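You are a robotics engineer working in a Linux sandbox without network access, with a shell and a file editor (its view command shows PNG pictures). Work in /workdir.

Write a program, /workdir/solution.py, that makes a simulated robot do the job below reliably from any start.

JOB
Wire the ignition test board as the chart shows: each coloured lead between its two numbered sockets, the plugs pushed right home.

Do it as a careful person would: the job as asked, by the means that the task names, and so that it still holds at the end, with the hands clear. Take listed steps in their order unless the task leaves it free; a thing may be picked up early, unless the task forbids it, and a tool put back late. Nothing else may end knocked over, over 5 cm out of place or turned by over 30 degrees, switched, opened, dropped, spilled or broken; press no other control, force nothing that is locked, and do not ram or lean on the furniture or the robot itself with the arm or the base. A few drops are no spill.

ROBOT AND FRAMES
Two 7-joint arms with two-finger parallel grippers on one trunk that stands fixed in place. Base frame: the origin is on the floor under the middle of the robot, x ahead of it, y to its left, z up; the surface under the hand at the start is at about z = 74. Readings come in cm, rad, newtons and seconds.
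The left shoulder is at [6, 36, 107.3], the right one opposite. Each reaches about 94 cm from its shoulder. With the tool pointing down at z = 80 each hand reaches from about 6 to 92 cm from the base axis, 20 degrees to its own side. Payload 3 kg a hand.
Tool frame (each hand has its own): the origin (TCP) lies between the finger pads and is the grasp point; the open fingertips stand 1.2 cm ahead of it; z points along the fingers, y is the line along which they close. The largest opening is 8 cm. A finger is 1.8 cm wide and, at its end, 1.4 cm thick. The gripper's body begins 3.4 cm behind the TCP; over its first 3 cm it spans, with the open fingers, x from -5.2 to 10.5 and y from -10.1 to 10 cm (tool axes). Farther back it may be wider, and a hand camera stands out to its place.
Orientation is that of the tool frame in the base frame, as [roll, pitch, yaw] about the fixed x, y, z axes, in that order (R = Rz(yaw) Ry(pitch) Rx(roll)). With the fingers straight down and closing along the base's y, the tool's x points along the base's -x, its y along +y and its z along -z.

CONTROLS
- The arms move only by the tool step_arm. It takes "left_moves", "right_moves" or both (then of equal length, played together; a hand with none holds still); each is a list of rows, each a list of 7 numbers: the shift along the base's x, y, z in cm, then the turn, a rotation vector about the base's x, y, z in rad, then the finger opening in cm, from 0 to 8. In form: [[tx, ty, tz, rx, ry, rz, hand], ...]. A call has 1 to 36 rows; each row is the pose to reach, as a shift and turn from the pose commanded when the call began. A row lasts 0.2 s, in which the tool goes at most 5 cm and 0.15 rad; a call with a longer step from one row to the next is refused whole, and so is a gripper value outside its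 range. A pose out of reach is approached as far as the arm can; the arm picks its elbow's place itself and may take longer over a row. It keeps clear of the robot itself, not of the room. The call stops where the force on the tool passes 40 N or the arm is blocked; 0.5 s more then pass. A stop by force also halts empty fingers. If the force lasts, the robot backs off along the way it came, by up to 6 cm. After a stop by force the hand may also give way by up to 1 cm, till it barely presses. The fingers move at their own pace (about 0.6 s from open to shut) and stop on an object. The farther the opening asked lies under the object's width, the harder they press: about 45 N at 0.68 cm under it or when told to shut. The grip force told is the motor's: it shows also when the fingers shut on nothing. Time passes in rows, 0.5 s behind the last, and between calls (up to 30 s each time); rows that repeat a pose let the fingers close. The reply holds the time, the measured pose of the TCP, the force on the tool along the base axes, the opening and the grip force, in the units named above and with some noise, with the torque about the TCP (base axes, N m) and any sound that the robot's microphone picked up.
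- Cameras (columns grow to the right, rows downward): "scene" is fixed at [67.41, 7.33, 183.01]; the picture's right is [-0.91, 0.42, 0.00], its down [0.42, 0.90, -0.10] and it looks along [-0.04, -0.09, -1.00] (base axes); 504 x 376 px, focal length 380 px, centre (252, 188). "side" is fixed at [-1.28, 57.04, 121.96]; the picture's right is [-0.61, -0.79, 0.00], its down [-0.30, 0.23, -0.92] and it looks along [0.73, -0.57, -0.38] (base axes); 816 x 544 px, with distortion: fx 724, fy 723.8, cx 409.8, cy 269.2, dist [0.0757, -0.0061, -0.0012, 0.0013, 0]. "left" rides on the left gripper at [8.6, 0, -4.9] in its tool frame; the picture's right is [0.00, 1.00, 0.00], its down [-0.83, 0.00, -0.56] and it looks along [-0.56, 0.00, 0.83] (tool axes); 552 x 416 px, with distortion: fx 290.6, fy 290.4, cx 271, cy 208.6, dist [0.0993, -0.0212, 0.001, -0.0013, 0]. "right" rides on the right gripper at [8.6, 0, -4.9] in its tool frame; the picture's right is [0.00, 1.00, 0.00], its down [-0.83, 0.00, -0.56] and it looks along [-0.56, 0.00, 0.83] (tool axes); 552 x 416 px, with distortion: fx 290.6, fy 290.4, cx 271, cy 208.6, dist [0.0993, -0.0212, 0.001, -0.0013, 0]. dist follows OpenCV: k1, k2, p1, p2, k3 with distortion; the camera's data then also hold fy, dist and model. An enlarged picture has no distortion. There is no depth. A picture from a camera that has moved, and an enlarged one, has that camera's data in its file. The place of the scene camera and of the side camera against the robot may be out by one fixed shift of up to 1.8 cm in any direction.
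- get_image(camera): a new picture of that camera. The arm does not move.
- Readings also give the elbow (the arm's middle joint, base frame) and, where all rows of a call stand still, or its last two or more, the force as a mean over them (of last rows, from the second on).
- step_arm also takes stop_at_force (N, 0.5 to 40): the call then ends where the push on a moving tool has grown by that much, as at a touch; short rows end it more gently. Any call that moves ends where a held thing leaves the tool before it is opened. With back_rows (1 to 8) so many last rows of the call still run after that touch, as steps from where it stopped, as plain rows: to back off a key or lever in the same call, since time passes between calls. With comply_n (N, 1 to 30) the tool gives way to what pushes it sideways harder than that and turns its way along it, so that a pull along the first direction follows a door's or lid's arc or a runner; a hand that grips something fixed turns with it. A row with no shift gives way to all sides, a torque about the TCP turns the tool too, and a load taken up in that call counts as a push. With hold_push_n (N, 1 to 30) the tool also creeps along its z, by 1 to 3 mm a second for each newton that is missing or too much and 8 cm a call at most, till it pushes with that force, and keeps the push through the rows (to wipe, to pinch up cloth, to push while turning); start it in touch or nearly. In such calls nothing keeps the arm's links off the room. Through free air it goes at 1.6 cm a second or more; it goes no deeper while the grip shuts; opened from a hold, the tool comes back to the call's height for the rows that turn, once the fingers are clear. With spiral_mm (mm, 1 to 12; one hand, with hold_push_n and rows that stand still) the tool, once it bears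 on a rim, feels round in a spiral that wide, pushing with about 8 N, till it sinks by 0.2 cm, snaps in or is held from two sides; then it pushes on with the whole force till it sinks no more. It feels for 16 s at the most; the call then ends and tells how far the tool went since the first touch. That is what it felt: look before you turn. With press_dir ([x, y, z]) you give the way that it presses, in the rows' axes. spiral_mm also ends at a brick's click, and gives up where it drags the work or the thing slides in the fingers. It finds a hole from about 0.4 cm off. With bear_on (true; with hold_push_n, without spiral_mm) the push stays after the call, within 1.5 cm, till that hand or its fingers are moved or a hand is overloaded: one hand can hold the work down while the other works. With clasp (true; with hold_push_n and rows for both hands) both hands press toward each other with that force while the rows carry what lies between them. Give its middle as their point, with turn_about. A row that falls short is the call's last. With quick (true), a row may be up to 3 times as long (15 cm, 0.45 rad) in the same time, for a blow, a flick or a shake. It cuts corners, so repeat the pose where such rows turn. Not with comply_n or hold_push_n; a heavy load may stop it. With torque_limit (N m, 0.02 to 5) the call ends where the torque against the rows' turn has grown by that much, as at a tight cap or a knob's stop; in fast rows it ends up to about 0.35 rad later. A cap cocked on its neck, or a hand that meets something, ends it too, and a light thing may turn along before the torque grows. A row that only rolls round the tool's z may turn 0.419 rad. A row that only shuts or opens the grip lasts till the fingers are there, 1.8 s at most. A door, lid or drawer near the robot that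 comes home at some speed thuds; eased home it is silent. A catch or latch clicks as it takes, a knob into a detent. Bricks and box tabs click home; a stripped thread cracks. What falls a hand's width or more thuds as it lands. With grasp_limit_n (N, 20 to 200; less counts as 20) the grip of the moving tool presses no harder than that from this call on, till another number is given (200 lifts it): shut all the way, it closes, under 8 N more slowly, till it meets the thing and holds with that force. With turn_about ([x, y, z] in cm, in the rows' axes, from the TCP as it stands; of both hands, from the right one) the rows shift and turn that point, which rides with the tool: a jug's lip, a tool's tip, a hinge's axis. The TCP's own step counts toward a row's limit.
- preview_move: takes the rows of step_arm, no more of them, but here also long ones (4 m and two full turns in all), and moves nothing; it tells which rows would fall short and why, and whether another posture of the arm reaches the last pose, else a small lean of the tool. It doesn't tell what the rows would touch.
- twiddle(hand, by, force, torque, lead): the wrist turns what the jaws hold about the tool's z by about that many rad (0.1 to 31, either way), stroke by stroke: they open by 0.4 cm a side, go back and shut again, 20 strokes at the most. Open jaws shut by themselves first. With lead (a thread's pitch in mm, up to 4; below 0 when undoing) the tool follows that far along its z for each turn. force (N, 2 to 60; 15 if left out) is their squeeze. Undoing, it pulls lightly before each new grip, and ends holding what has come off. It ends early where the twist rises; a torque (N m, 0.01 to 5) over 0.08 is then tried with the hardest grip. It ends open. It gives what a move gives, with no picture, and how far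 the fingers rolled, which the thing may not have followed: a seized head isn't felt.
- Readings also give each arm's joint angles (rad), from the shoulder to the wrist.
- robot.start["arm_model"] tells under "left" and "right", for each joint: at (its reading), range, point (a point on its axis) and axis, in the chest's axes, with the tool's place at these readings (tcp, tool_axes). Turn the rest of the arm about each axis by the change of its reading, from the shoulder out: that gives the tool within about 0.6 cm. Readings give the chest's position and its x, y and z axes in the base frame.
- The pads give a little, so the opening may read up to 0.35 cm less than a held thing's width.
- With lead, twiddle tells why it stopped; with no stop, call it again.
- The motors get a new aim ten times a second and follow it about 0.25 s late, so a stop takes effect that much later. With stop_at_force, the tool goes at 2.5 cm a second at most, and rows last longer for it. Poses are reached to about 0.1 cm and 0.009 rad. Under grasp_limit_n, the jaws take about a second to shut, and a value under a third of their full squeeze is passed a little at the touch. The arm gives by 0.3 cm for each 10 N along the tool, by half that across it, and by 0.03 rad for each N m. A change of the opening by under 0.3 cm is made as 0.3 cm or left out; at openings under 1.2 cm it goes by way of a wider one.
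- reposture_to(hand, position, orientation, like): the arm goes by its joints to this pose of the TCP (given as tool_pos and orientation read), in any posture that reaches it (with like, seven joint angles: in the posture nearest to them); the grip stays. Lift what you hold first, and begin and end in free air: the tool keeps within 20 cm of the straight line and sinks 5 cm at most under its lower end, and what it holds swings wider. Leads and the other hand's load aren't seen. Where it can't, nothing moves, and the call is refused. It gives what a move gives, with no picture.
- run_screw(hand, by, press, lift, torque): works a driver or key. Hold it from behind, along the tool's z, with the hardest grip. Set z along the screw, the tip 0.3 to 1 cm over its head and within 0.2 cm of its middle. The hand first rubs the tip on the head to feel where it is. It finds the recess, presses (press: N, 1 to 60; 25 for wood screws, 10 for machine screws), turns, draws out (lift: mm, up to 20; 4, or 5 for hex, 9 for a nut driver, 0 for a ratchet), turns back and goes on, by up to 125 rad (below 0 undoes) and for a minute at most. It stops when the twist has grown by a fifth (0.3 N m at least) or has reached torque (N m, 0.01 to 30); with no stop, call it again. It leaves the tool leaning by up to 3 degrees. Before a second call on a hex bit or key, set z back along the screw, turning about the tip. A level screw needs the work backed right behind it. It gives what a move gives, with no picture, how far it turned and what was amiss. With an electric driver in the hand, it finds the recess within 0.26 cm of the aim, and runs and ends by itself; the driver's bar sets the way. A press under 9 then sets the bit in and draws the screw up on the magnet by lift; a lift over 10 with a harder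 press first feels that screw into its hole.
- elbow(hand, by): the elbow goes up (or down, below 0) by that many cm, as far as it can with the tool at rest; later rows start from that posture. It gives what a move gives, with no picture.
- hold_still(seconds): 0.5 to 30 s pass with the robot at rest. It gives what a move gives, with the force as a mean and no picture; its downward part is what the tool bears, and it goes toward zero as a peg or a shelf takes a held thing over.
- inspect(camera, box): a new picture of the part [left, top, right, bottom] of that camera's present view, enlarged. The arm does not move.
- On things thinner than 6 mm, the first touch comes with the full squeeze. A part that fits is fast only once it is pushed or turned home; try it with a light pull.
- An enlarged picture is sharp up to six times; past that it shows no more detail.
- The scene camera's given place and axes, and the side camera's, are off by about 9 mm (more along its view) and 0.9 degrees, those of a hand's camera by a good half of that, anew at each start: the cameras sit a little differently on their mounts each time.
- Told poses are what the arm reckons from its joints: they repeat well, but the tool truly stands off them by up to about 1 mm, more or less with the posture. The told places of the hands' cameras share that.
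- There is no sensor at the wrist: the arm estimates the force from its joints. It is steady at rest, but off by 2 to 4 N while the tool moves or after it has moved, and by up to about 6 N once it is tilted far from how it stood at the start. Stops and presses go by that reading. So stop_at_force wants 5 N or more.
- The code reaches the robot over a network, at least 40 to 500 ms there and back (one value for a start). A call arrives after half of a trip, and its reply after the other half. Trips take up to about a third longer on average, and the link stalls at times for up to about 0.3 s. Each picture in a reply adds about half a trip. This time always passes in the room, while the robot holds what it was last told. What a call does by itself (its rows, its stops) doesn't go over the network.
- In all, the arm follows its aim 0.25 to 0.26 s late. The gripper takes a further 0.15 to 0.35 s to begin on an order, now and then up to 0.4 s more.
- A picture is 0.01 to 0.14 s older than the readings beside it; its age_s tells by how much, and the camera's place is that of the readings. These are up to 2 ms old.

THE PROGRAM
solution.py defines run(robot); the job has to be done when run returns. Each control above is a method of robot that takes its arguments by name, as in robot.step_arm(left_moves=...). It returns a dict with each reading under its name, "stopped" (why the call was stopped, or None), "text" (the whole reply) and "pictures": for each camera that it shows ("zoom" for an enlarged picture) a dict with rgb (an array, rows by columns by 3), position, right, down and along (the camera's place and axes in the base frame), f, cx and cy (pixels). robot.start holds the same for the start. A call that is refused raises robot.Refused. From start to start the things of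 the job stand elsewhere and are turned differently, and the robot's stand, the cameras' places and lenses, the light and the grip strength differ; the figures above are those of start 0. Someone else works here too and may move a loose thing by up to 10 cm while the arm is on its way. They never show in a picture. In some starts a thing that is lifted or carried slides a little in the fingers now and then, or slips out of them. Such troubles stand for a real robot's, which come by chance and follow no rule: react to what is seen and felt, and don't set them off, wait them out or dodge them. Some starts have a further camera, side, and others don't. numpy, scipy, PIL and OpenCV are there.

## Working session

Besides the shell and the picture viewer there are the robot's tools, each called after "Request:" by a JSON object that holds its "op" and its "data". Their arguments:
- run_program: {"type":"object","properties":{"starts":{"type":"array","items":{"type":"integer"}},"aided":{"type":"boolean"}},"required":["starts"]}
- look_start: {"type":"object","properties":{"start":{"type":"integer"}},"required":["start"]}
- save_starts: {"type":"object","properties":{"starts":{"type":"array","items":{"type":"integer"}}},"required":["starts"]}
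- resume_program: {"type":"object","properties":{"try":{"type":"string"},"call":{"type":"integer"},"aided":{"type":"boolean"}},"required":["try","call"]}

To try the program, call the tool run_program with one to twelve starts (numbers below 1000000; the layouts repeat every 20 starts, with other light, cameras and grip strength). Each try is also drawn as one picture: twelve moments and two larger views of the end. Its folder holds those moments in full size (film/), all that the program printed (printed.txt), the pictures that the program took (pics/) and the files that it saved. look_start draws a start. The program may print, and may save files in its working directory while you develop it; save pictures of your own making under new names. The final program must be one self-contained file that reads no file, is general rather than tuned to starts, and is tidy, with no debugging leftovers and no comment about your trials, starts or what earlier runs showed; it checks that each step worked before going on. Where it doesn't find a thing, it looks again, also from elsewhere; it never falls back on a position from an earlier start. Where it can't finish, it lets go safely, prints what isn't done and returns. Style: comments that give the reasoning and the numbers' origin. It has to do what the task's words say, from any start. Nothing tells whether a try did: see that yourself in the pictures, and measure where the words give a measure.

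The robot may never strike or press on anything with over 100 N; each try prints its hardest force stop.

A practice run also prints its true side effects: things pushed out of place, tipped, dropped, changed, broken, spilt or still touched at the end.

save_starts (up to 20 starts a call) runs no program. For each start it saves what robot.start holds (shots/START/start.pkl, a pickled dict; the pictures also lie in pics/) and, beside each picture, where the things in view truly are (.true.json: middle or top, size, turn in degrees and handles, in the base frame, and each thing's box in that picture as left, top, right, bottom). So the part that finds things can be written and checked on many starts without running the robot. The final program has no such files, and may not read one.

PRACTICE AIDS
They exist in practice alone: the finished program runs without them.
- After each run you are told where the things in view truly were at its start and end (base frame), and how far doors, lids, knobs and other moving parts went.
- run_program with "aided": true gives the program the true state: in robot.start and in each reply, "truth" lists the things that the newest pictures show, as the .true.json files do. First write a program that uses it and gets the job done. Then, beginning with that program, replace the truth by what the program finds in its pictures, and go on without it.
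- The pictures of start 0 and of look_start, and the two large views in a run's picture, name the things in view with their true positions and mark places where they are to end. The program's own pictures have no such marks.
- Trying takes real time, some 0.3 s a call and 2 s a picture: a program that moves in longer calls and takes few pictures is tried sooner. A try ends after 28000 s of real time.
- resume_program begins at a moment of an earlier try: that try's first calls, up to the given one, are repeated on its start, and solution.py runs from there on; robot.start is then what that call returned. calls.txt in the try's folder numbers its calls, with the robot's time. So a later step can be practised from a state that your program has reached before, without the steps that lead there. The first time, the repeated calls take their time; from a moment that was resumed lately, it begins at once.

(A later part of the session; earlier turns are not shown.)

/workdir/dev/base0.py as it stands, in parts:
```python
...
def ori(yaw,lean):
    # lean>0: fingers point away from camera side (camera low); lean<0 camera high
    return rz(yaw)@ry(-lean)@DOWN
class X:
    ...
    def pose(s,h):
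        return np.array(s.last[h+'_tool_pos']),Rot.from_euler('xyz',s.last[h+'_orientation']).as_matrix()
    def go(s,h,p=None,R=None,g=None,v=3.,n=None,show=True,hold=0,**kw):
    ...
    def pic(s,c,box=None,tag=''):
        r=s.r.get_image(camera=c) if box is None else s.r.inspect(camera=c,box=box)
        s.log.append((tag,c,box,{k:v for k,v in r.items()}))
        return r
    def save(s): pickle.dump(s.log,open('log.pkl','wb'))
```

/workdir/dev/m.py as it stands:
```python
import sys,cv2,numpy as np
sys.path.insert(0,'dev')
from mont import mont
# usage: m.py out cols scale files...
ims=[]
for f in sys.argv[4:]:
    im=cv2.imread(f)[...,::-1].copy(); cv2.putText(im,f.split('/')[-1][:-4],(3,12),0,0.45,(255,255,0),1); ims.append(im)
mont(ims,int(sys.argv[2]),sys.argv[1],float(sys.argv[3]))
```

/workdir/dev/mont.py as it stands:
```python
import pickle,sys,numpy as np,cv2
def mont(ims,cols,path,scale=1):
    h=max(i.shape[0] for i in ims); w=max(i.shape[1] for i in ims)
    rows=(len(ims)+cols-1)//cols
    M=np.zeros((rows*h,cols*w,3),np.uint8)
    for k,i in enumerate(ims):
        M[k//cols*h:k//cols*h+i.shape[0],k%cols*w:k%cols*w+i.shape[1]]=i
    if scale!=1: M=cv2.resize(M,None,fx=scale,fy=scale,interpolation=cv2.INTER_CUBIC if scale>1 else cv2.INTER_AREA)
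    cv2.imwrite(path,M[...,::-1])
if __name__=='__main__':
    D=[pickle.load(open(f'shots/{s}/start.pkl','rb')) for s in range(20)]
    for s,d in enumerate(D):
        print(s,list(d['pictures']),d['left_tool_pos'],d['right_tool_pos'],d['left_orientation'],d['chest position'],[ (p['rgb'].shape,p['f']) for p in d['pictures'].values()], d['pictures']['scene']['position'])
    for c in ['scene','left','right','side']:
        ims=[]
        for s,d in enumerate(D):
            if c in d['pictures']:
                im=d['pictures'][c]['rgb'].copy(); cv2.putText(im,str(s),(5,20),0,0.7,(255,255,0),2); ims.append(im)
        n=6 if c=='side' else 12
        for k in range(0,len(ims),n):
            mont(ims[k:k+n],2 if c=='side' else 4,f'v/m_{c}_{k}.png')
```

View /workdir/v/a.png

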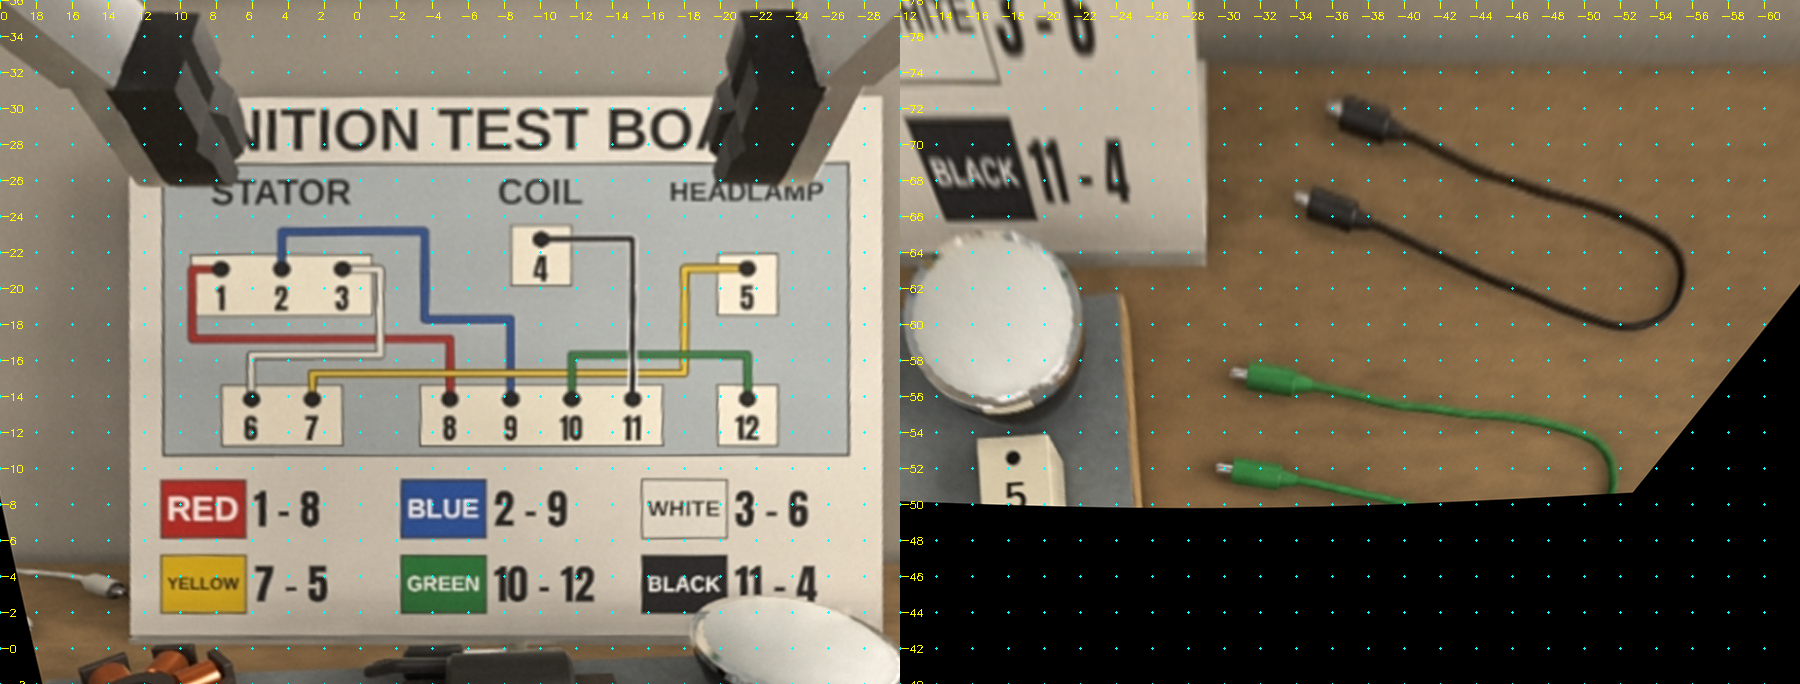

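View /workdir/v/b.png

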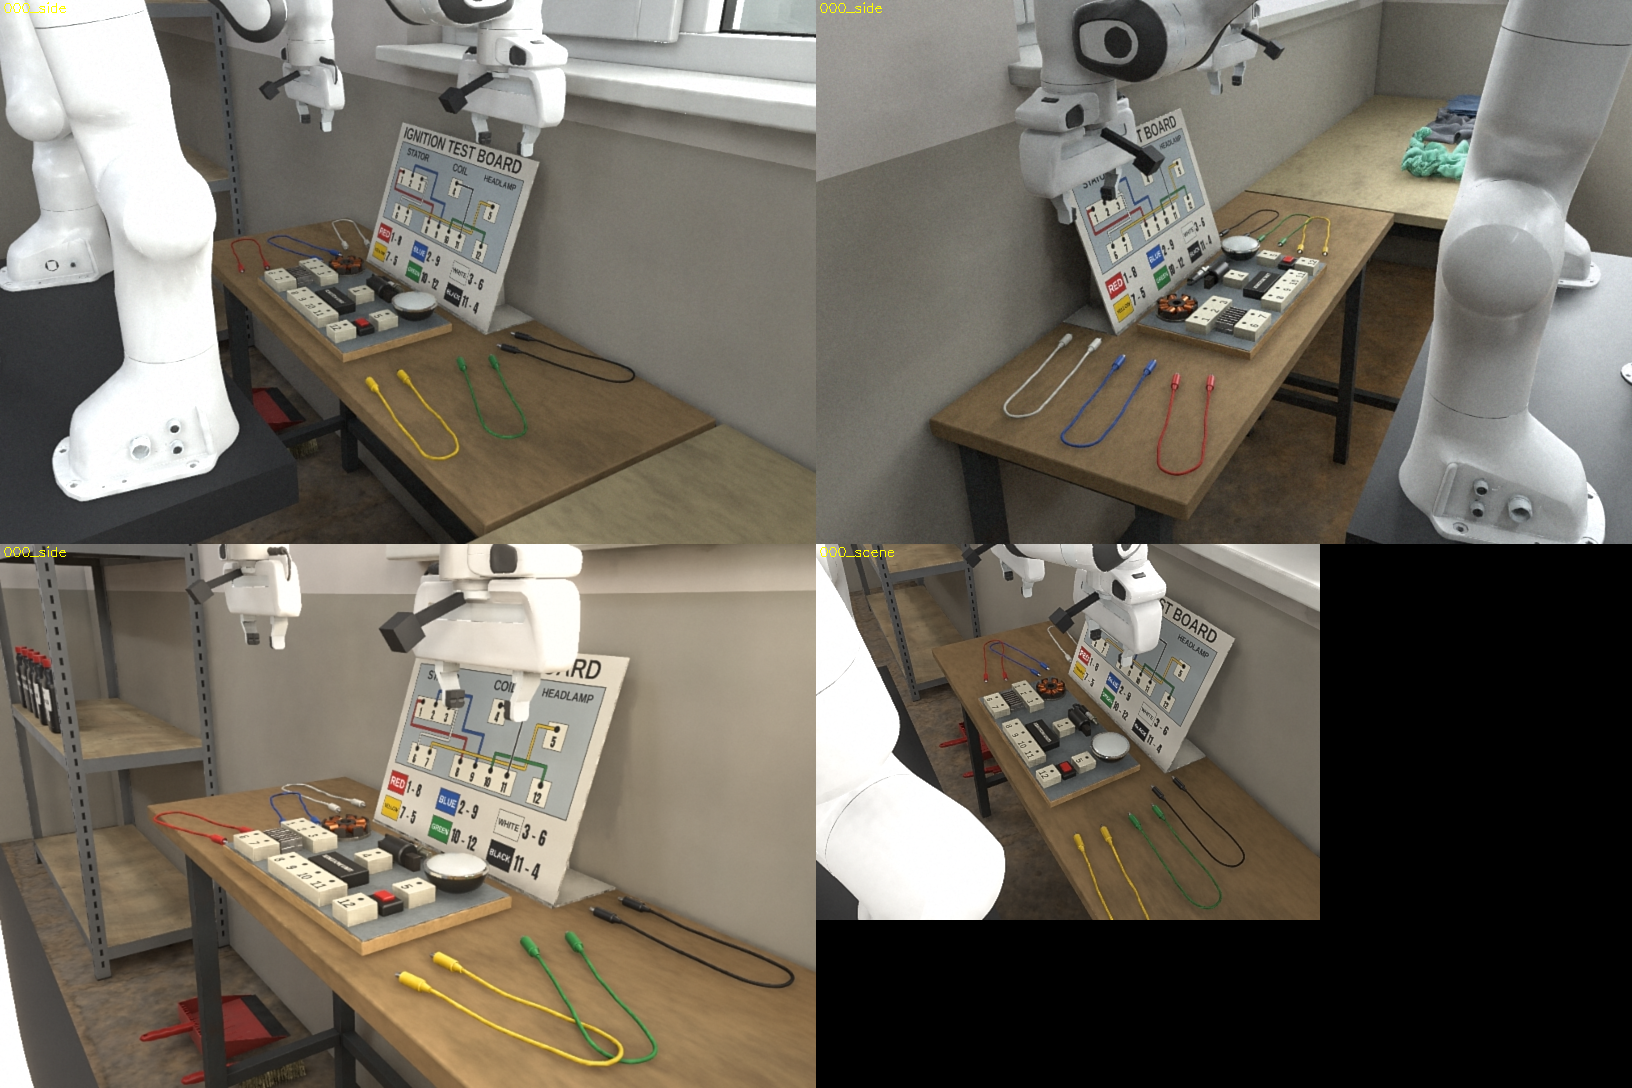

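```bash
cd /workdir; cat >> dev/base0.py <<'E'
    def look(s,h,cam,tgt,yaw=None,**kw):
        # put hand h's camera at cam, looking at tgt
        d=np.array(tgt,float)-cam; el=np.degrees(np.arctan2(np.hypot(d[0],d[1]),-d[2])); yaw=np.degrees(np.arctan2(d[1],d[0]))
        R=ori(yaw,el-34.1); return s.go(h,np.array(cam)-R@[8.6,0,-4.9],R,**kw)
    def zoom(s,c,P,half=50,tag=''):
        p,R=s.pose(c); q=R.T@(np.array(P)-p)-[8.6,0,-4.9]
        al=q@[-.56,0,.83]; u=271+290*q[1]/al; v=208+290*(q@[-.83,0,-.56])/al
        u=np.clip(u,half*1.33,551-half*1.33); v=np.clip(v,half,415-half)
        return s.pic(c,[int(u-half*1.33),int(v-half),int(u+half*1.33),int(v+half)],tag)
S2=np.array([[47.9,9.117],[48.128,5.721],[48.333,2.32],[50.876,-8.625],[49.864,-20.208],[40.032,6.882],[40.26,3.483],[40.775,-4.203],[41.003,-7.581],[41.233,-10.968],[41.462,-14.357],[41.89,-20.744]])
def tr(r,name):
    return [(t['centre'],t['yaw'],t['tilt']) for t in r.get('truth',[]) if t['name']==name]
E
cat dev/base0.py > solution.py; cat >> solution.py <<'E'
def run(robot):
    x=X(robot)
    x.go('right',[40,-30,105])
    x.look('right',[30,-8,90],[43,15,76])
    c=np.array([42.8,18.7,74.6]); a=np.array([np.sin(np.radians(3.5)),-np.cos(np.radians(3.5)),0])
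    R=ori(93.5,-45); print(R[:,2])
    g=c-0.55*a
    x.go('left',[*g[:2],90],R,g=3)
    x.go('left',[*g[:2],76.2],R,v=2)
    x.pic('left')
    x.go('left',[*g[:2],75.0],R,n=6,stop_at_force=6)
    p,_=x.pose('left')
    x.go('left',p+[0,0,0.08],R)
    x.zoom('right',g,30)
    x.go('left',g=0,hold=4)
    p,R1=x.pose('left'); 
    x.zoom('right',g,30)
    tip=R1.T@(c+2.25*a-p); ax=R1.T@a; print('tip',tip,ax)
    x.go('left',p+[0,0,10],v=1.5)
    print(tr(x.pic('left'),'red plug'))
    R2=ori(-20,45); S=np.r_[S2[0],78.0]
    x.go('left',S+[0,0,6]-R2@tip,R2,v=1.5)
    print(tr(x.pic('left'),'red plug'))
    x.pic('right')
    x.go('left',S+[0,0,.7]-R2@tip,R2,v=1.5)
    print(tr(x.zoom('right',S+[0,0,1],30),'red plug'))
    x.pic('left')
    x.pic('side')
    for k in range(3):
        r=x.go('left',S+[0,0,-1.6]-R2@tip,R2,n=10,stop_at_force=8+8*k); print(r['text'].split('right_tool')[0][-200:], r['text'][-300:])
        p,R1=x.pose('left'); print('tip at',p+R1@tip-S)
        print(tr(x.zoom('right',S+[0,0,1],30),'red plug'))
    x.go('left',g=2.2,hold=3)
    print(tr(x.zoom('right',S+[0,0,1],30),'red plug'))
    p,R1=x.pose('left')
    x.go('left',p-R1[:,2]*10)
    print(tr(x.pic('right'),'red plug'))
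    x.pic('left')
    x.pic('side')
    x.save()
E
```

```text
(no output)
```

Request:
{"op": "run_program", "data": {"starts": [2], "aided": true}}

```text
start 2: the program ran to its end; ended at 33 s after 31 calls; force stops 0; side effects: none; picture: runs/004_start2/film.png
truly, at the start (base frame, cm): red lead middle [44.7, 30.4, 74.3]; red plug middle [42.8, 18.7, 74.6], turned -177.0 degrees; red plug middle [48.0, 19.1, 74.6], turned 4.0 degrees; blue lead middle [58.8, 31.4, 74.3]; blue plug middle [54.2, 20.5, 74.6], turned 170.0 degrees; blue plug middle [59.3, 19.6, 74.6], turned 170.0 degrees; white lead middle [70.7, 30.4, 74.2]; white plug middle [64.5, 20.7, 74.6], turned 153.0 degrees; white plug middle [69.2, 18.3, 74.6], turned -27.0 degrees; yellow lead middle [40.1, -47.3, 74.3]; yellow plug middle [41.5, -35.6, 74.6], turned 160.0 degrees; yellow plug middle [46.4, -37.3, 74.6], turned -19.0 degrees; green lead middle [51.9, -43.5, 74.3]; green plug middle [51.2, -31.7, 74.6], turned 171.0 degrees; green plug middle [56.3, -32.5, 74.6], turned -9.0 degrees; black lead middle [64.1, -47.5, 74.3]
truly, at the end (base frame, cm): red lead middle [58.6, 19.8, 74.8]; red plug middle [47.6, 14.0, 74.8], turned 156.0 degrees; red plug middle [49.1, 16.6, 74.7], turned 90.0 degrees; blue lead middle [58.8, 31.4, 74.3]; blue plug middle [54.2, 20.5, 74.6], turned 170.0 degrees; blue plug middle [59.3, 19.6, 74.6], turned 169.0 degrees; white lead middle [70.7, 30.4, 74.3]; white plug middle [64.6, 20.7, 74.6], turned -27.0 degrees; white plug middle [69.2, 18.3, 74.6], turned -27.0 degrees; yellow lead middle [40.1, -47.3, 74.3]; yellow plug middle [41.5, -35.6, 74.6], turned 160.0 degrees; yellow plug middle [46.4, -37.3, 74.6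], turned -19.0 degrees; green lead middle [51.9, -43.5, 74.3]; green plug middle [51.2, -31.7, 74.6], turned 171.0 degrees; green plug middle [56.3, -32.5, 74.6], turned -9.0 degrees; black lead middle [64.1, -47.5, 74.3]
arm; short by 0.8 cm and 0.0 rad)
  7.99
right_grasp_force: 0.0
right_joint angles: [1.257, 0.094, -0.154, 2.559, 1.625, -0.014, -1.573]
right_elbow: [10.59, -25.9, 138.02]
left joints allow a turn about the tool's z of: [0.0, -4.189]
chest position: [0.0, -0.02, 107.28]
chest axes: [[1.0, 0.0, 0.0], [0.0, 1.0, 0.0], [0.0, 0.0, 1.0]]
tip at [-0.1774272   0.20525084  5.95005454]
[([47.8, 9.4, 86.2], 165.0, 3), ([49.7, 17.1, 74.6], -54.0, 90)]
left -> [46.98  9.47 79.2 ] got [46.9, 9.71, 86.78] rot err [-0.023  0.041  0.035] F [1.2, 0.5, 0.5] w 1.05 30.3 q [1.885, 0.565, -1.115, 2.412, 2.803, 0.206, -2.075] stop None []
15, 2.412, 2.803, 0.206, -2.075]
left_elbow: [6.92, 14.7, 132.0]
left hand out of reach, approached as far as the arm can: row 1 (row 1: the arm would meet the other arm; short by 0.8 cm and 0.0 rad)
  7.99
right_grasp_force: 0.0
right_joint angles: [1.257, 0.094, -0.154, 2.559, 1.625, -0.014, -1.573]
right_elbow: [10.59, -25.9, 138.02]
left joints allow a turn about the tool's z of: [0.0, -4.189]
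chest position: [0.0, -0.02, 107.28]
chest axes: [[1.0, 0.0, 0.0], [0.0, 1.0, 0.0], [0.0, 0.0, 1.0]]
tip at [-0.1774272   0.20525084  5.95005454]
[([47.8, 9.4, 86.2], 165.0, 3), ([49.7, 17.1, 74.6], -54.0, 90)]
left -> [46.98  9.47 79.2 ] got [46.9, 9.71, 86.78] rot err [-0.023  0.041  0.035] F [1.2, 0.6, 0.6] w 1.05 30.0 q [1.885, 0.565, -1.115, 2.412, 2.803, 0.206, -2.075] stop None []
15, 2.412, 2.803, 0.206, -2.075]
left_elbow: [6.92, 14.7, 132.0]
left hand out of reach, approached as far as the arm can: row 1 (row 1: the arm would meet the other arm; short by 0.8 cm and 0.0 rad)
  7.99
right_grasp_force: 0.1
right_joint angles: [1.257, 0.094, -0.154, 2.559, 1.625, -0.014, -1.573]
right_elbow: [10.59, -25.9, 138.02]
left joints allow a turn about the tool's z of: [0.0, -4.189]
chest position: [0.0, -0.02, 107.28]
chest axes: [[1.0, 0.0, 0.0], [0.0, 1.0, 0.0], [0.0, 0.0, 1.0]]
tip at [-0.1774272   0.20525084  5.95005454]
[([47.8, 9.4, 86.2], 165.0, 3), ([49.7, 17.1, 74.6], -54.0, 90)]
left -> [46.9   9.71 86.78] got [46.9, 9.72, 86.77] rot err [0. 0. 0.] F [1.1, 0.5, 0.8] w 2.18 0.0 q [1.885, 0.565, -1.115, 2.412, 2.803, 0.206, -2.075] stop None []
[([47.6, 14.0, 74.8], 156.0, 100), ([49.1, 16.6, 74.7], 90.0, 88)]
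left -> [40.46 12.08 94.05] got [46.65, 9.77, 87.07] rot err [0. 0. 0.] F [1.1, -0.5, 0.4] w 2.18 0.1 q [1.902, 0.555, -1.129, 2.419, 2.801, 0.201, -2.079] stop None []
[([47.6, 14.0, 74.8], 156.0, 100), ([49.1, 16.6, 74.7], 90.0, 88)]
```

```bash
cd /workdir; R=runs/004_start2; head -20 $R/printed.txt | cut -c1-260; P=$R/pics;  python3 dev/m.py v/a.png 3 1 $(ls $P/*.png | sed -n '5,10p')
```

```text
right -> [ 40. -30. 105.] got [39.97, -29.99, 104.94] rot err [ 0.001 -0.002 -0.   ] F [1.1, 0.7, -0.7] w 7.99 0.0 q [0.134, -0.623, 0.038, 2.719, 0.028, 1.044, 0.152] stop None []
right -> [34.87  0.61 89.71] got [34.9, 0.68, 89.73] rot err [-0.    -0.004 -0.005] F [0.1, -1.7, -0.6] w 7.99 0.1 q [1.258, 0.094, -0.155, 2.559, 1.628, -0.014, -1.576] stop None []
[ 0.04316784 -0.70578788 -0.70710678]
left -> [42.77 19.25 90.  ] got [42.76, 19.25, 90.03] rot err [ 0.003 -0.001  0.001] F [-0.4, 0.3, 1.4] w 3.06 0.0 q [0.178, -0.073, 0.058, 2.724, 1.354, 0.766, 0.705] stop None []
left -> [42.77 19.25 76.2 ] got [42.84, 19.22, 76.17] rot err [-0.004  0.004 -0.006] F [0.5, -0.5, 1.6] w 3.06 0.1 q [0.168, 0.407, 0.066, 2.552, 1.665, 0.73, 0.258] stop None []
left -> [42.77 19.25 75.  ] got [42.75, 19.27, 75.5] rot err [ 0.001 -0.001  0.003] F [0.1, 0.0, 1.3] w 3.06 0.1 q [0.168, 0.428, 0.068, 2.546, 1.693, 0.723, 0.232] stop stopped in row 6 (left hand): the force on the tool changed by as much as was asked; the c
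left -> [42.75 19.27 75.58] got [42.74, 19.25, 75.6] rot err [ 0.001 -0.002  0.004] F [0.9, -0.6, 0.0] w 3.06 0.1 q [0.168, 0.424, 0.068, 2.548, 1.691, 0.723, 0.234] stop None []
left -> [42.74 19.25 75.6 ] got [42.74, 19.25, 75.59] rot err [0. 0. 0.] F [1.0, -0.5, -0.1] w 1.05 30.2 q [0.168, 0.424, 0.068, 2.548, 1.691, 0.723, 0.234] stop None []
tip [ 1.28282457 -0.01456761  2.68136451] [0.70738724 0.00354234 0.70681734]
left -> [42.74 19.25 85.59] got [42.72, 19.25, 85.57] rot err [ 0.002  0.002 -0.002] F [1.1, -0.2, 0.0] w 1.05 30.2 q [0.171, 0.077, 0.07, 2.686, 1.475, 0.738, 0.546] stop None []
[([42.7, 18.7, 84.6], 10.0, 90), ([48.4, 19.1, 74.6], 4.0, 90)]
left -> [46.98  9.47 86.8 ] got [46.88, 9.69, 86.79] rot err [-0.024  0.041  0.043] F [-0.4, 0.5, 0.6] w 1.05 30.6 q [1.887, 0.569, -1.115, 2.409, 2.81, 0.201, -2.072] stop None []
[([47.8, 9.4, 86.2], 165.0, 3), ([49.7, 17.1, 74.6], -54.0, 90)]
left -> [46.98  9.47 81.5 ] got [46.9, 9.71, 86.78] rot err [-0.023  0.041  0.035] F [1.2, 0.3, 0.5] w 1.05 29.3 q [1.885, 0.565, -1.115, 2.412, 2.803, 0.206, -2.075] stop None []
[([47.8, 9.4, 86.2], 165.0, 3), ([49.7, 17.1, 74.6], -54.0, 90)]
left -> [46.98  9.47 79.2 ] got [46.9, 9.71, 86.78] rot err [-0.023  0.041  0.035] F [1.2, 0.6, 0.5] w 1.05 29.6 q [1.885, 0.565, -1.115, 2.412, 2.803, 0.206, -2.075] stop None []
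15, 2.412, 2.803, 0.206, -2.075]
left_elbow: [6.92, 14.7, 132.0]
left hand out of reach, approached as far as the arm can: row 1 (row 1: the arm would meet the other arm; short by 0.8 cm and 0.0 rad)
  7.99
```

View /workdir/v/a.png

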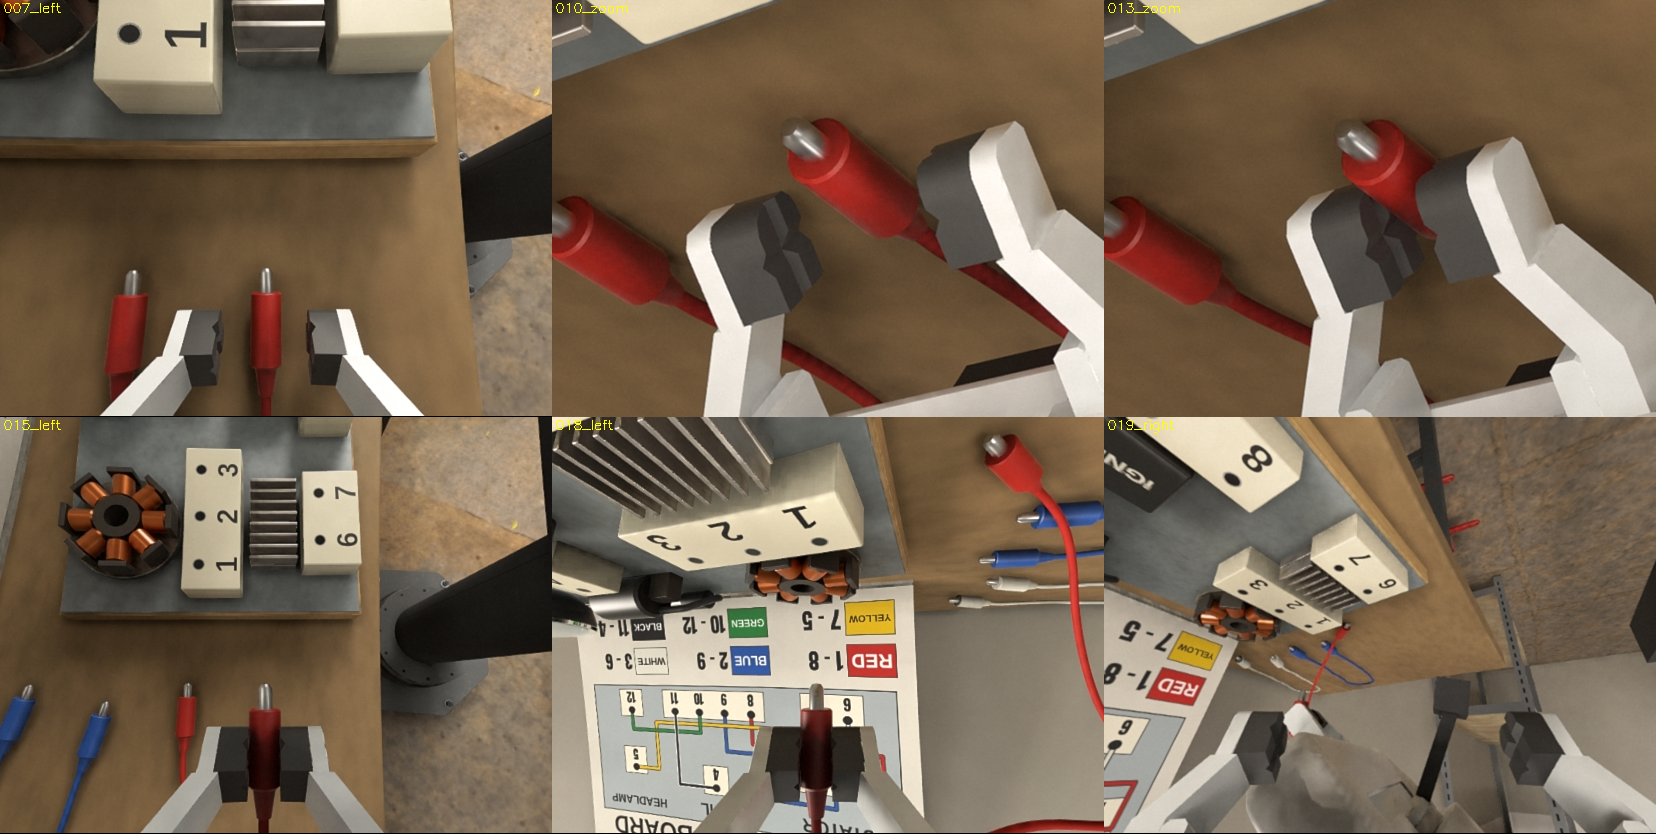

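```bash
cd /workdir; sed -i "s/x.look('right',\[30,-8,90\],\[43,15,76\])/x.look('right',[52,-22,88],[47,10,79])/; s/; print(r\['text'\].split.*$/; print([l for l in r['text'].split('\\\\n') if not l.startswith(('left_','right_','chest','left joints'))])/" solution.py; grep -n "stop_at_force=8" solution.py
```

```text
75:        r=x.go('left',S+[0,0,-1.6]-R2@tip,R2,n=10,stop_at_force=8+8*k); print([l for l in r['text'].split('\n') if not l.startswith(('left_','right_','chest','left joints'))])
```

Request:
{"op": "run_program", "data": {"starts": [2], "aided": true}}

```text
start 2: the program ran to its end; ended at 40 s after 31 calls; force stops 0; side effects: none; picture: runs/005_start2/film.png
truly, at the start (base frame, cm): red lead middle [44.7, 30.4, 74.3]; red plug middle [42.8, 18.7, 74.6], turned -177.0 degrees; red plug middle [48.0, 19.1, 74.6], turned 4.0 degrees; blue lead middle [58.8, 31.4, 74.3]; blue plug middle [54.2, 20.5, 74.6], turned 170.0 degrees; blue plug middle [59.3, 19.6, 74.6], turned 170.0 degrees; white lead middle [70.7, 30.4, 74.2]; white plug middle [64.5, 20.7, 74.6], turned 153.0 degrees; white plug middle [69.2, 18.3, 74.6], turned -27.0 degrees; yellow lead middle [40.1, -47.3, 74.3]; yellow plug middle [41.5, -35.6, 74.6], turned 160.0 degrees; yellow plug middle [46.4, -37.3, 74.6], turned -19.0 degrees; green lead middle [51.9, -43.5, 74.3]; green plug middle [51.2, -31.7, 74.6], turned 171.0 degrees; green plug middle [56.3, -32.5, 74.6], turned -9.0 degrees; black lead middle [64.1, -47.5, 74.3]
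truly, at the end (base frame, cm): red lead middle [56.4, 8.9, 81.2]; red plug middle [47.8, 9.2, 79.2], turned 164.0 degrees; red plug middle [49.5, 16.0, 74.9], turned -147.0 degrees; blue lead middle [58.8, 31.4, 74.3]; blue plug middle [54.2, 20.5, 74.6], turned -10.0 degrees; blue plug middle [59.3, 19.6, 74.6], turned 170.0 degrees; white lead middle [70.7, 30.4, 74.2]; white plug middle [64.5, 20.7, 74.6], turned 153.0 degrees; white plug middle [69.2, 18.3, 74.6], turned -27.0 degrees; yellow lead middle [40.1, -47.3, 74.3]; yellow plug middle [41.5, -35.6, 74.6], turned 160.0 degrees; yellow plug middle [46.4, -37.3, 74.6], turned -19.0 degrees; green lead middle [51.9, -43.5, 74.3]; green plug middle [56.3, -32.5, 74.6], turned -9.0 degrees; black lead middle [64.1, -47.5, 74.3]; black plug middle [65.5, -35.9, 74.6], turned 160.0 degrees
28046] [ 0.70809415 -0.00382702  0.70610766]
left -> [42.73 19.21 85.62] got [42.72, 19.26, 85.55] rot err [-0.     0.001 -0.001] F [1.9, -1.0, 0.4] w 1.05 30.4 q [0.173, 0.079, 0.066, 2.684, 1.461, 0.744, 0.553] stop None []
[([42.7, 18.8, 84.6], 10.0, 90), ([48.4, 19.1, 74.6], 4.0, 90)]
left -> [46.96  9.51 86.76] got [46.96, 9.57, 86.8] rot err [-0.002 -0.001  0.   ] F [1.0, 0.0, 0.4] w 1.05 29.5 q [1.993, 0.691, -1.178, 2.44, 2.723, 0.272, -1.92] stop None []
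[([47.9, 9.2, 86.3], 163.0, 1), ([49.7, 17.0, 74.6], -54.0, 90)]
left -> [46.96  9.51 81.46] got [47.01, 9.4, 81.47] rot err [ 0.003 -0.001 -0.007] F [1.1, -1.1, 1.5] w 1.05 30.4 q [2.0, 0.967, -1.093, 2.429, 2.728, 0.419, -1.688] stop None []
[([47.9, 9.1, 81.0], 163.0, 1), ([49.5, 15.9, 74.9], -145.0, 77)]
left -> [46.96  9.51 79.16] got [46.91, 9.52, 80.2] rot err [-0.001 -0.004  0.001] F [0.9, 0.2, 0.2] w 1.05 30.1 q [1.991, 1.004, -1.066, 2.421, 2.766, 0.438, -1.682] stop stopped in row 8 (left hand): the force on the tool changed by as much as was asked; the commanded pose now lies on the row's line, as far along as the tool got []
['t: 29.1', "stopped in row 8 (left hand): the force on the tool changed by as much as was asked; the commanded pose now lies on the row's line, as far along as the tool got"]
tip at [-0.04290854  0.00525411 -0.56091753]
[([47.8, 9.2, 79.7], 164.0, 0), ([49.5, 15.9, 74.9], -146.0, 77)]
left -> [46.96  9.51 79.16] got [46.92, 9.51, 79.66] rot err [-0.006 -0.009  0.001] F [0.0, -1.4, 12.9] w 1.05 29.7 q [1.99, 1.026, -1.058, 2.417, 2.791, 0.449, -1.682] stop None []
['t: 32.0', 'heard: snap']
tip at [-0.01750699 -0.01891118 -1.09350432]
[([47.9, 9.2, 79.2], 164.0, 1), ([49.5, 16.0, 74.9], -147.0, 77)]
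left -> [46.96  9.51 79.16] got [46.99, 9.48, 79.39] rot err [0.002 0.007 0.001] F [-3.2, -1.5, 22.5] w 1.05 30.4 q [1.972, 1.018, -1.047, 2.407, 2.765, 0.44, -1.674] stop None []
['t: 34.9']
tip at [ 0.00775717 -0.02639699 -1.38199232]
[([47.9, 9.2, 79.2], 164.0, 1), ([49.5, 16.0, 74.9], -147.0, 77)]
left -> [46.99  9.48 79.39] got [46.98, 9.49, 79.4] rot err [0. 0. 0.] F [1.8, -0.6, 1.7] w 2.18 0.2 q [1.976, 1.019, -1.049, 2.409, 2.765, 0.44, -1.672] stop None []
[([47.8, 9.2, 79.2], 164.0, 1), ([49.5, 16.0, 74.9], -147.0, 77)]
left -> [40.38 11.89 86.52] got [40.43, 11.9, 85.84] rot err [0.006 0.007 0.002] F [2.1, -2.0, 0.7] w 2.18 0.2 q [2.325, 0.85, -1.276, 2.651, 2.676, 0.354, -1.621] stop None []
[([47.8, 9.2, 79.2], 164.0, 1), ([49.5, 16.0, 74.9], -147.0, 77)]
```

```bash
cd /workdir; R=runs/005_start2; P=$R/pics;  python3 dev/m.py v/a.png 3 0.8 $(ls $P/*.png | sed -n '10,20p')
```

```text
(no output)
```

View /workdir/v/a.png

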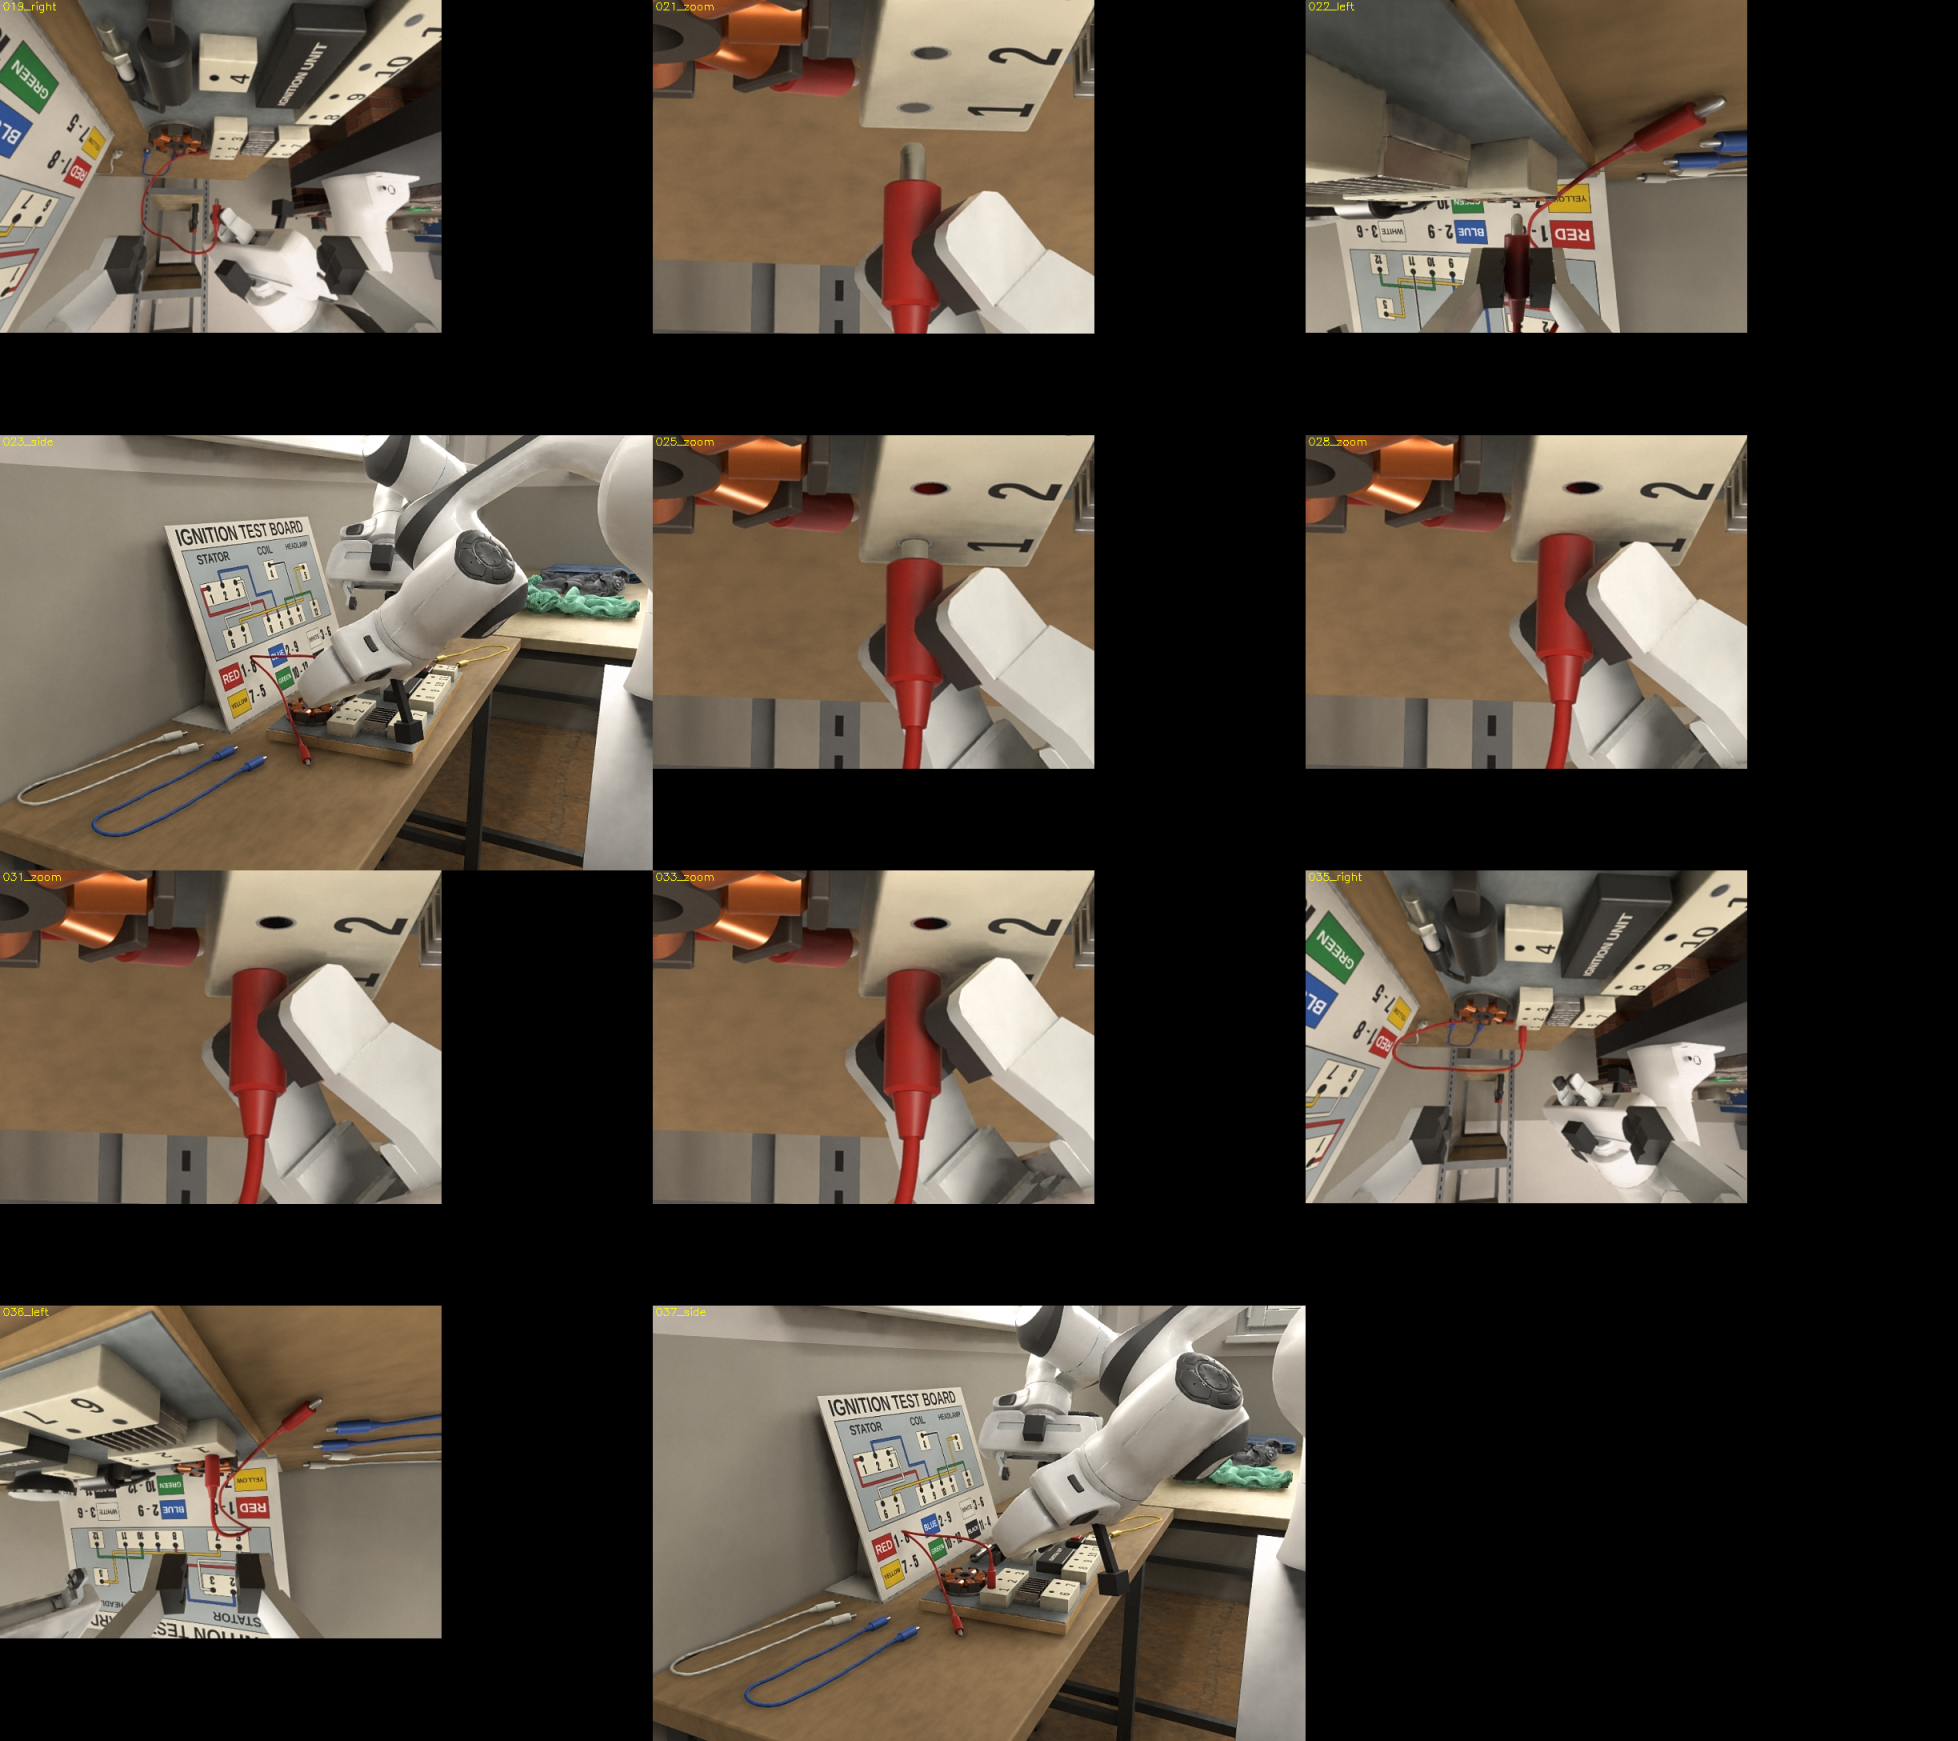

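```bash
cd /workdir; for r in 003 004 005; do stat -c '%y %n' runs/${r}*/solution.py runs/${r}*/pics/000_left.png runs/${r}*/log.pkl runs/${r}*/film.png; done; cat runs/005*/calls.txt | tr '\n' ';'
```

```text
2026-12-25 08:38:37.979728342 +0000 runs/003_start2/solution.py
1970-01-01 00:00:00.000000000 +0000 runs/003_start2/pics/000_left.png
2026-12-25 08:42:22.571449226 +0000 runs/003_start2/log.pkl
1970-01-01 00:00:00.000000000 +0000 runs/003_start2/film.png
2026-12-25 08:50:19.586372108 +0000 runs/004_start2/solution.py
1970-01-01 00:00:00.000000000 +0000 runs/004_start2/pics/000_left.png
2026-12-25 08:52:19.191449226 +0000 runs/004_start2/log.pkl
1970-01-01 00:00:00.000000000 +0000 runs/004_start2/film.png
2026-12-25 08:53:32.411075291 +0000 runs/005_start2/solution.py
1970-01-01 00:00:00.000000000 +0000 runs/005_start2/pics/000_left.png
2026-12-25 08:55:25.175449226 +0000 runs/005_start2/log.pkl
1970-01-01 00:00:00.000000000 +0000 runs/005_start2/film.png
1 1.7 s step_arm;2 5.6 s step_arm;3 9.2 s step_arm;4 11.3 s step_arm;5 11.5 s get_image;6 13.4 s step_arm;7 14.3 s step_arm;8 14.4 s inspect;9 16.8 s step_arm;10 17.0 s inspect;11 19.1 s step_arm;12 19.3 s get_image;13 24.2 s step_arm;14 24.3 s get_image;15 24.6 s get_image;16 26.2 s step_arm;17 26.3 s inspect;18 26.6 s get_image;19 26.8 s get_image;20 29.1 s step_arm;21 29.3 s inspect;22 32.0 s step_arm;23 32.2 s inspect;24 34.9 s step_arm;25 35.1 s inspect;26 37.2 s step_arm;27 37.4 s inspect;28 38.9 s step_arm;29 39.1 s get_image;30 39.3 s get_image;31 39.6 s get_image;
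```

```bash
cd /workdir; cat >> dev/base0.py <<'E'
def go2(x,T,v=3.,hold=0):
    D={}; n=1
    for h,(p,R,g) in T.items():
        p0,R0=x.pose(h); rv=Rot.from_matrix(R@R0.T).as_rotvec(); d=np.array(p)-p0; D[h]=(d,rv)
        if g is not None: x.g[h]=g
        n=max(n,int(np.ceil(max(np.linalg.norm(d)/v,np.linalg.norm(rv)/.12))))
    x.last=x.r.step_arm(**{h+'_moves':[[*map(float,d*min(k,n)/n),*map(float,rv*min(k,n)/n),x.g[h]] for k in range(1,n+1+hold)] for h,(d,rv) in D.items()})
    for h,(p,R,g) in T.items(): print(h,np.round(p,2),x.last[h+'_tool_pos'],x.last[h+'_joint angles'],x.last[h+'_elbow'])
    say(x.last)
def say(r):
    t=[l for l in r['text'].split('\n') if not l.startswith(('left_','right_','chest','left joints','right joints','t:'))]
    if t: print('   TEXT',t)
E
cat dev/base0.py > solution.py; cat >> solution.py <<'E'
def run(robot):
    x=X(robot)
    print(time.time())
    vise=abs(robot.start['pictures']['scene']['position'][0]-62.35)<.01
    print('vise',vise)
    x.go('right',[40,-30,105])
    c=np.array([42.8,18.7,74.6]); a=np.array([np.sin(np.radians(3.5)),-np.cos(np.radians(3.5)),0])
    R=ori(93.5,-45)
    g=c-0.55*a
    go2(x,{'left':([*g[:2],90],R,3),'right':([45,-15,95],ori(-90,-90) if vise else ori(90,40),2.5)})
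    x.go('left',[*g[:2],76.2],R,v=2)
    x.go('left',[*g[:2],75.55],R)
    x.go('left',g=0,hold=1)
    p,R1=x.pose('left'); 
    tip=R1.T@(c+2.25*a-p); ax=R1.T@a; print('tip',tip,ax)
    if vise:
        V=np.array([45,10,95.]); RA=ori(90,-45); RB=ori(-90,-90)
        go2(x,{'left':(V-RA@tip,RA,None),'right':(V+[0,-5,0],RB,None)},v=2)
        x.pic('right'); x.pic('side')
        say(x.go('right',V+[0,.75-1.2,0],RB,v=1)); x.go('right',V+[0,.75-1.2,0],RB)
        x.zoom('right',V,60)
        x.go('right',g=0,hold=1)
        print(tr(x.zoom('right',V,60),'red plug'))
        x.go('left',g=2.2,hold=1)
        RA=ori(90,-80); tip=np.array([np.sin(np.radians(10)),0,np.cos(np.radians(10))])*2.65+[0,0,.2]
        say(x.go('left',V-RA@tip,RA,n=8)); x.go('left',V-RA@tip,RA)
        print(tr(x.pic('left'),'red plug')); x.pic('side')
        x.go('left',g=0,hold=1)
        x.go('right',g=2.5,hold=1)
        say(x.go('right',V+[0,-10,0],RB))
        print(tr(x.pic('right'),'red plug'))
        x.look('right',[52,-22,90],[47,10,79])
        R2=ori(90,10)
    else:
        x.go('left',p+[0,0,6],v=1.5)
        T=np.array([42,27,74.]); R=ori(90,33)
        x.go('left',T+[0,0,5]-R@tip,R)
        x.go('left',T+[0,0,.5]-R@tip,R)
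        x.zoom('right',T,50)
        x.go('left',g=0,grasp_limit_n=20)
        x.go('left',T+[0,0,-.5]-R@tip,R,n=5,stop_at_force=8)
        p,R1=x.pose('left'); piv=np.array([-.45,0,.75]); L=np.linalg.norm(tip-piv)
        for tilt,lean in[(4,33),(-4,33),(-8,25),(-10,15)]:
            d=np.array([0,np.sin(np.radians(tilt)),np.cos(np.radians(tilt))]); R=ori(90,lean)
            x.go('left',T+[0,0,-.35]+L*d-R@piv,R,n=4)
            print(tr(x.pic('left'),'red plug'))
        x.go('left',x.pose('left')[0]+[0,0,8])
        print(tr(x.zoom('right',x.pose('left')[0],50),'red plug'))
        print(time.time()); x.save(); return
    S=np.r_[S2[0],78.0]
    x.go('left',S+[0,0,5]-R2@tip,R2,v=1.5)
    x.go('left',S+[0,0,.7]-R2@tip,R2,v=1.5)
    print(tr(x.zoom('right',S+[0,0,1],40),'red plug'))
    x.pic('left')
    x.pic('side')
    say(x.go('left',S+[0,0,-1.6]-R2@tip,R2,n=10,stop_at_force=20))
    p,R1=x.pose('left'); print('tip at',p+R1@tip-S)
    x.go('left',g=2.2,hold=1)
    x.go('left',p-R1[:,2]*12)
    print(tr(x.pic('right'),'red plug'))
    x.pic('side')
    print(time.time())
    x.save()
E
```

```text
(no output)
```

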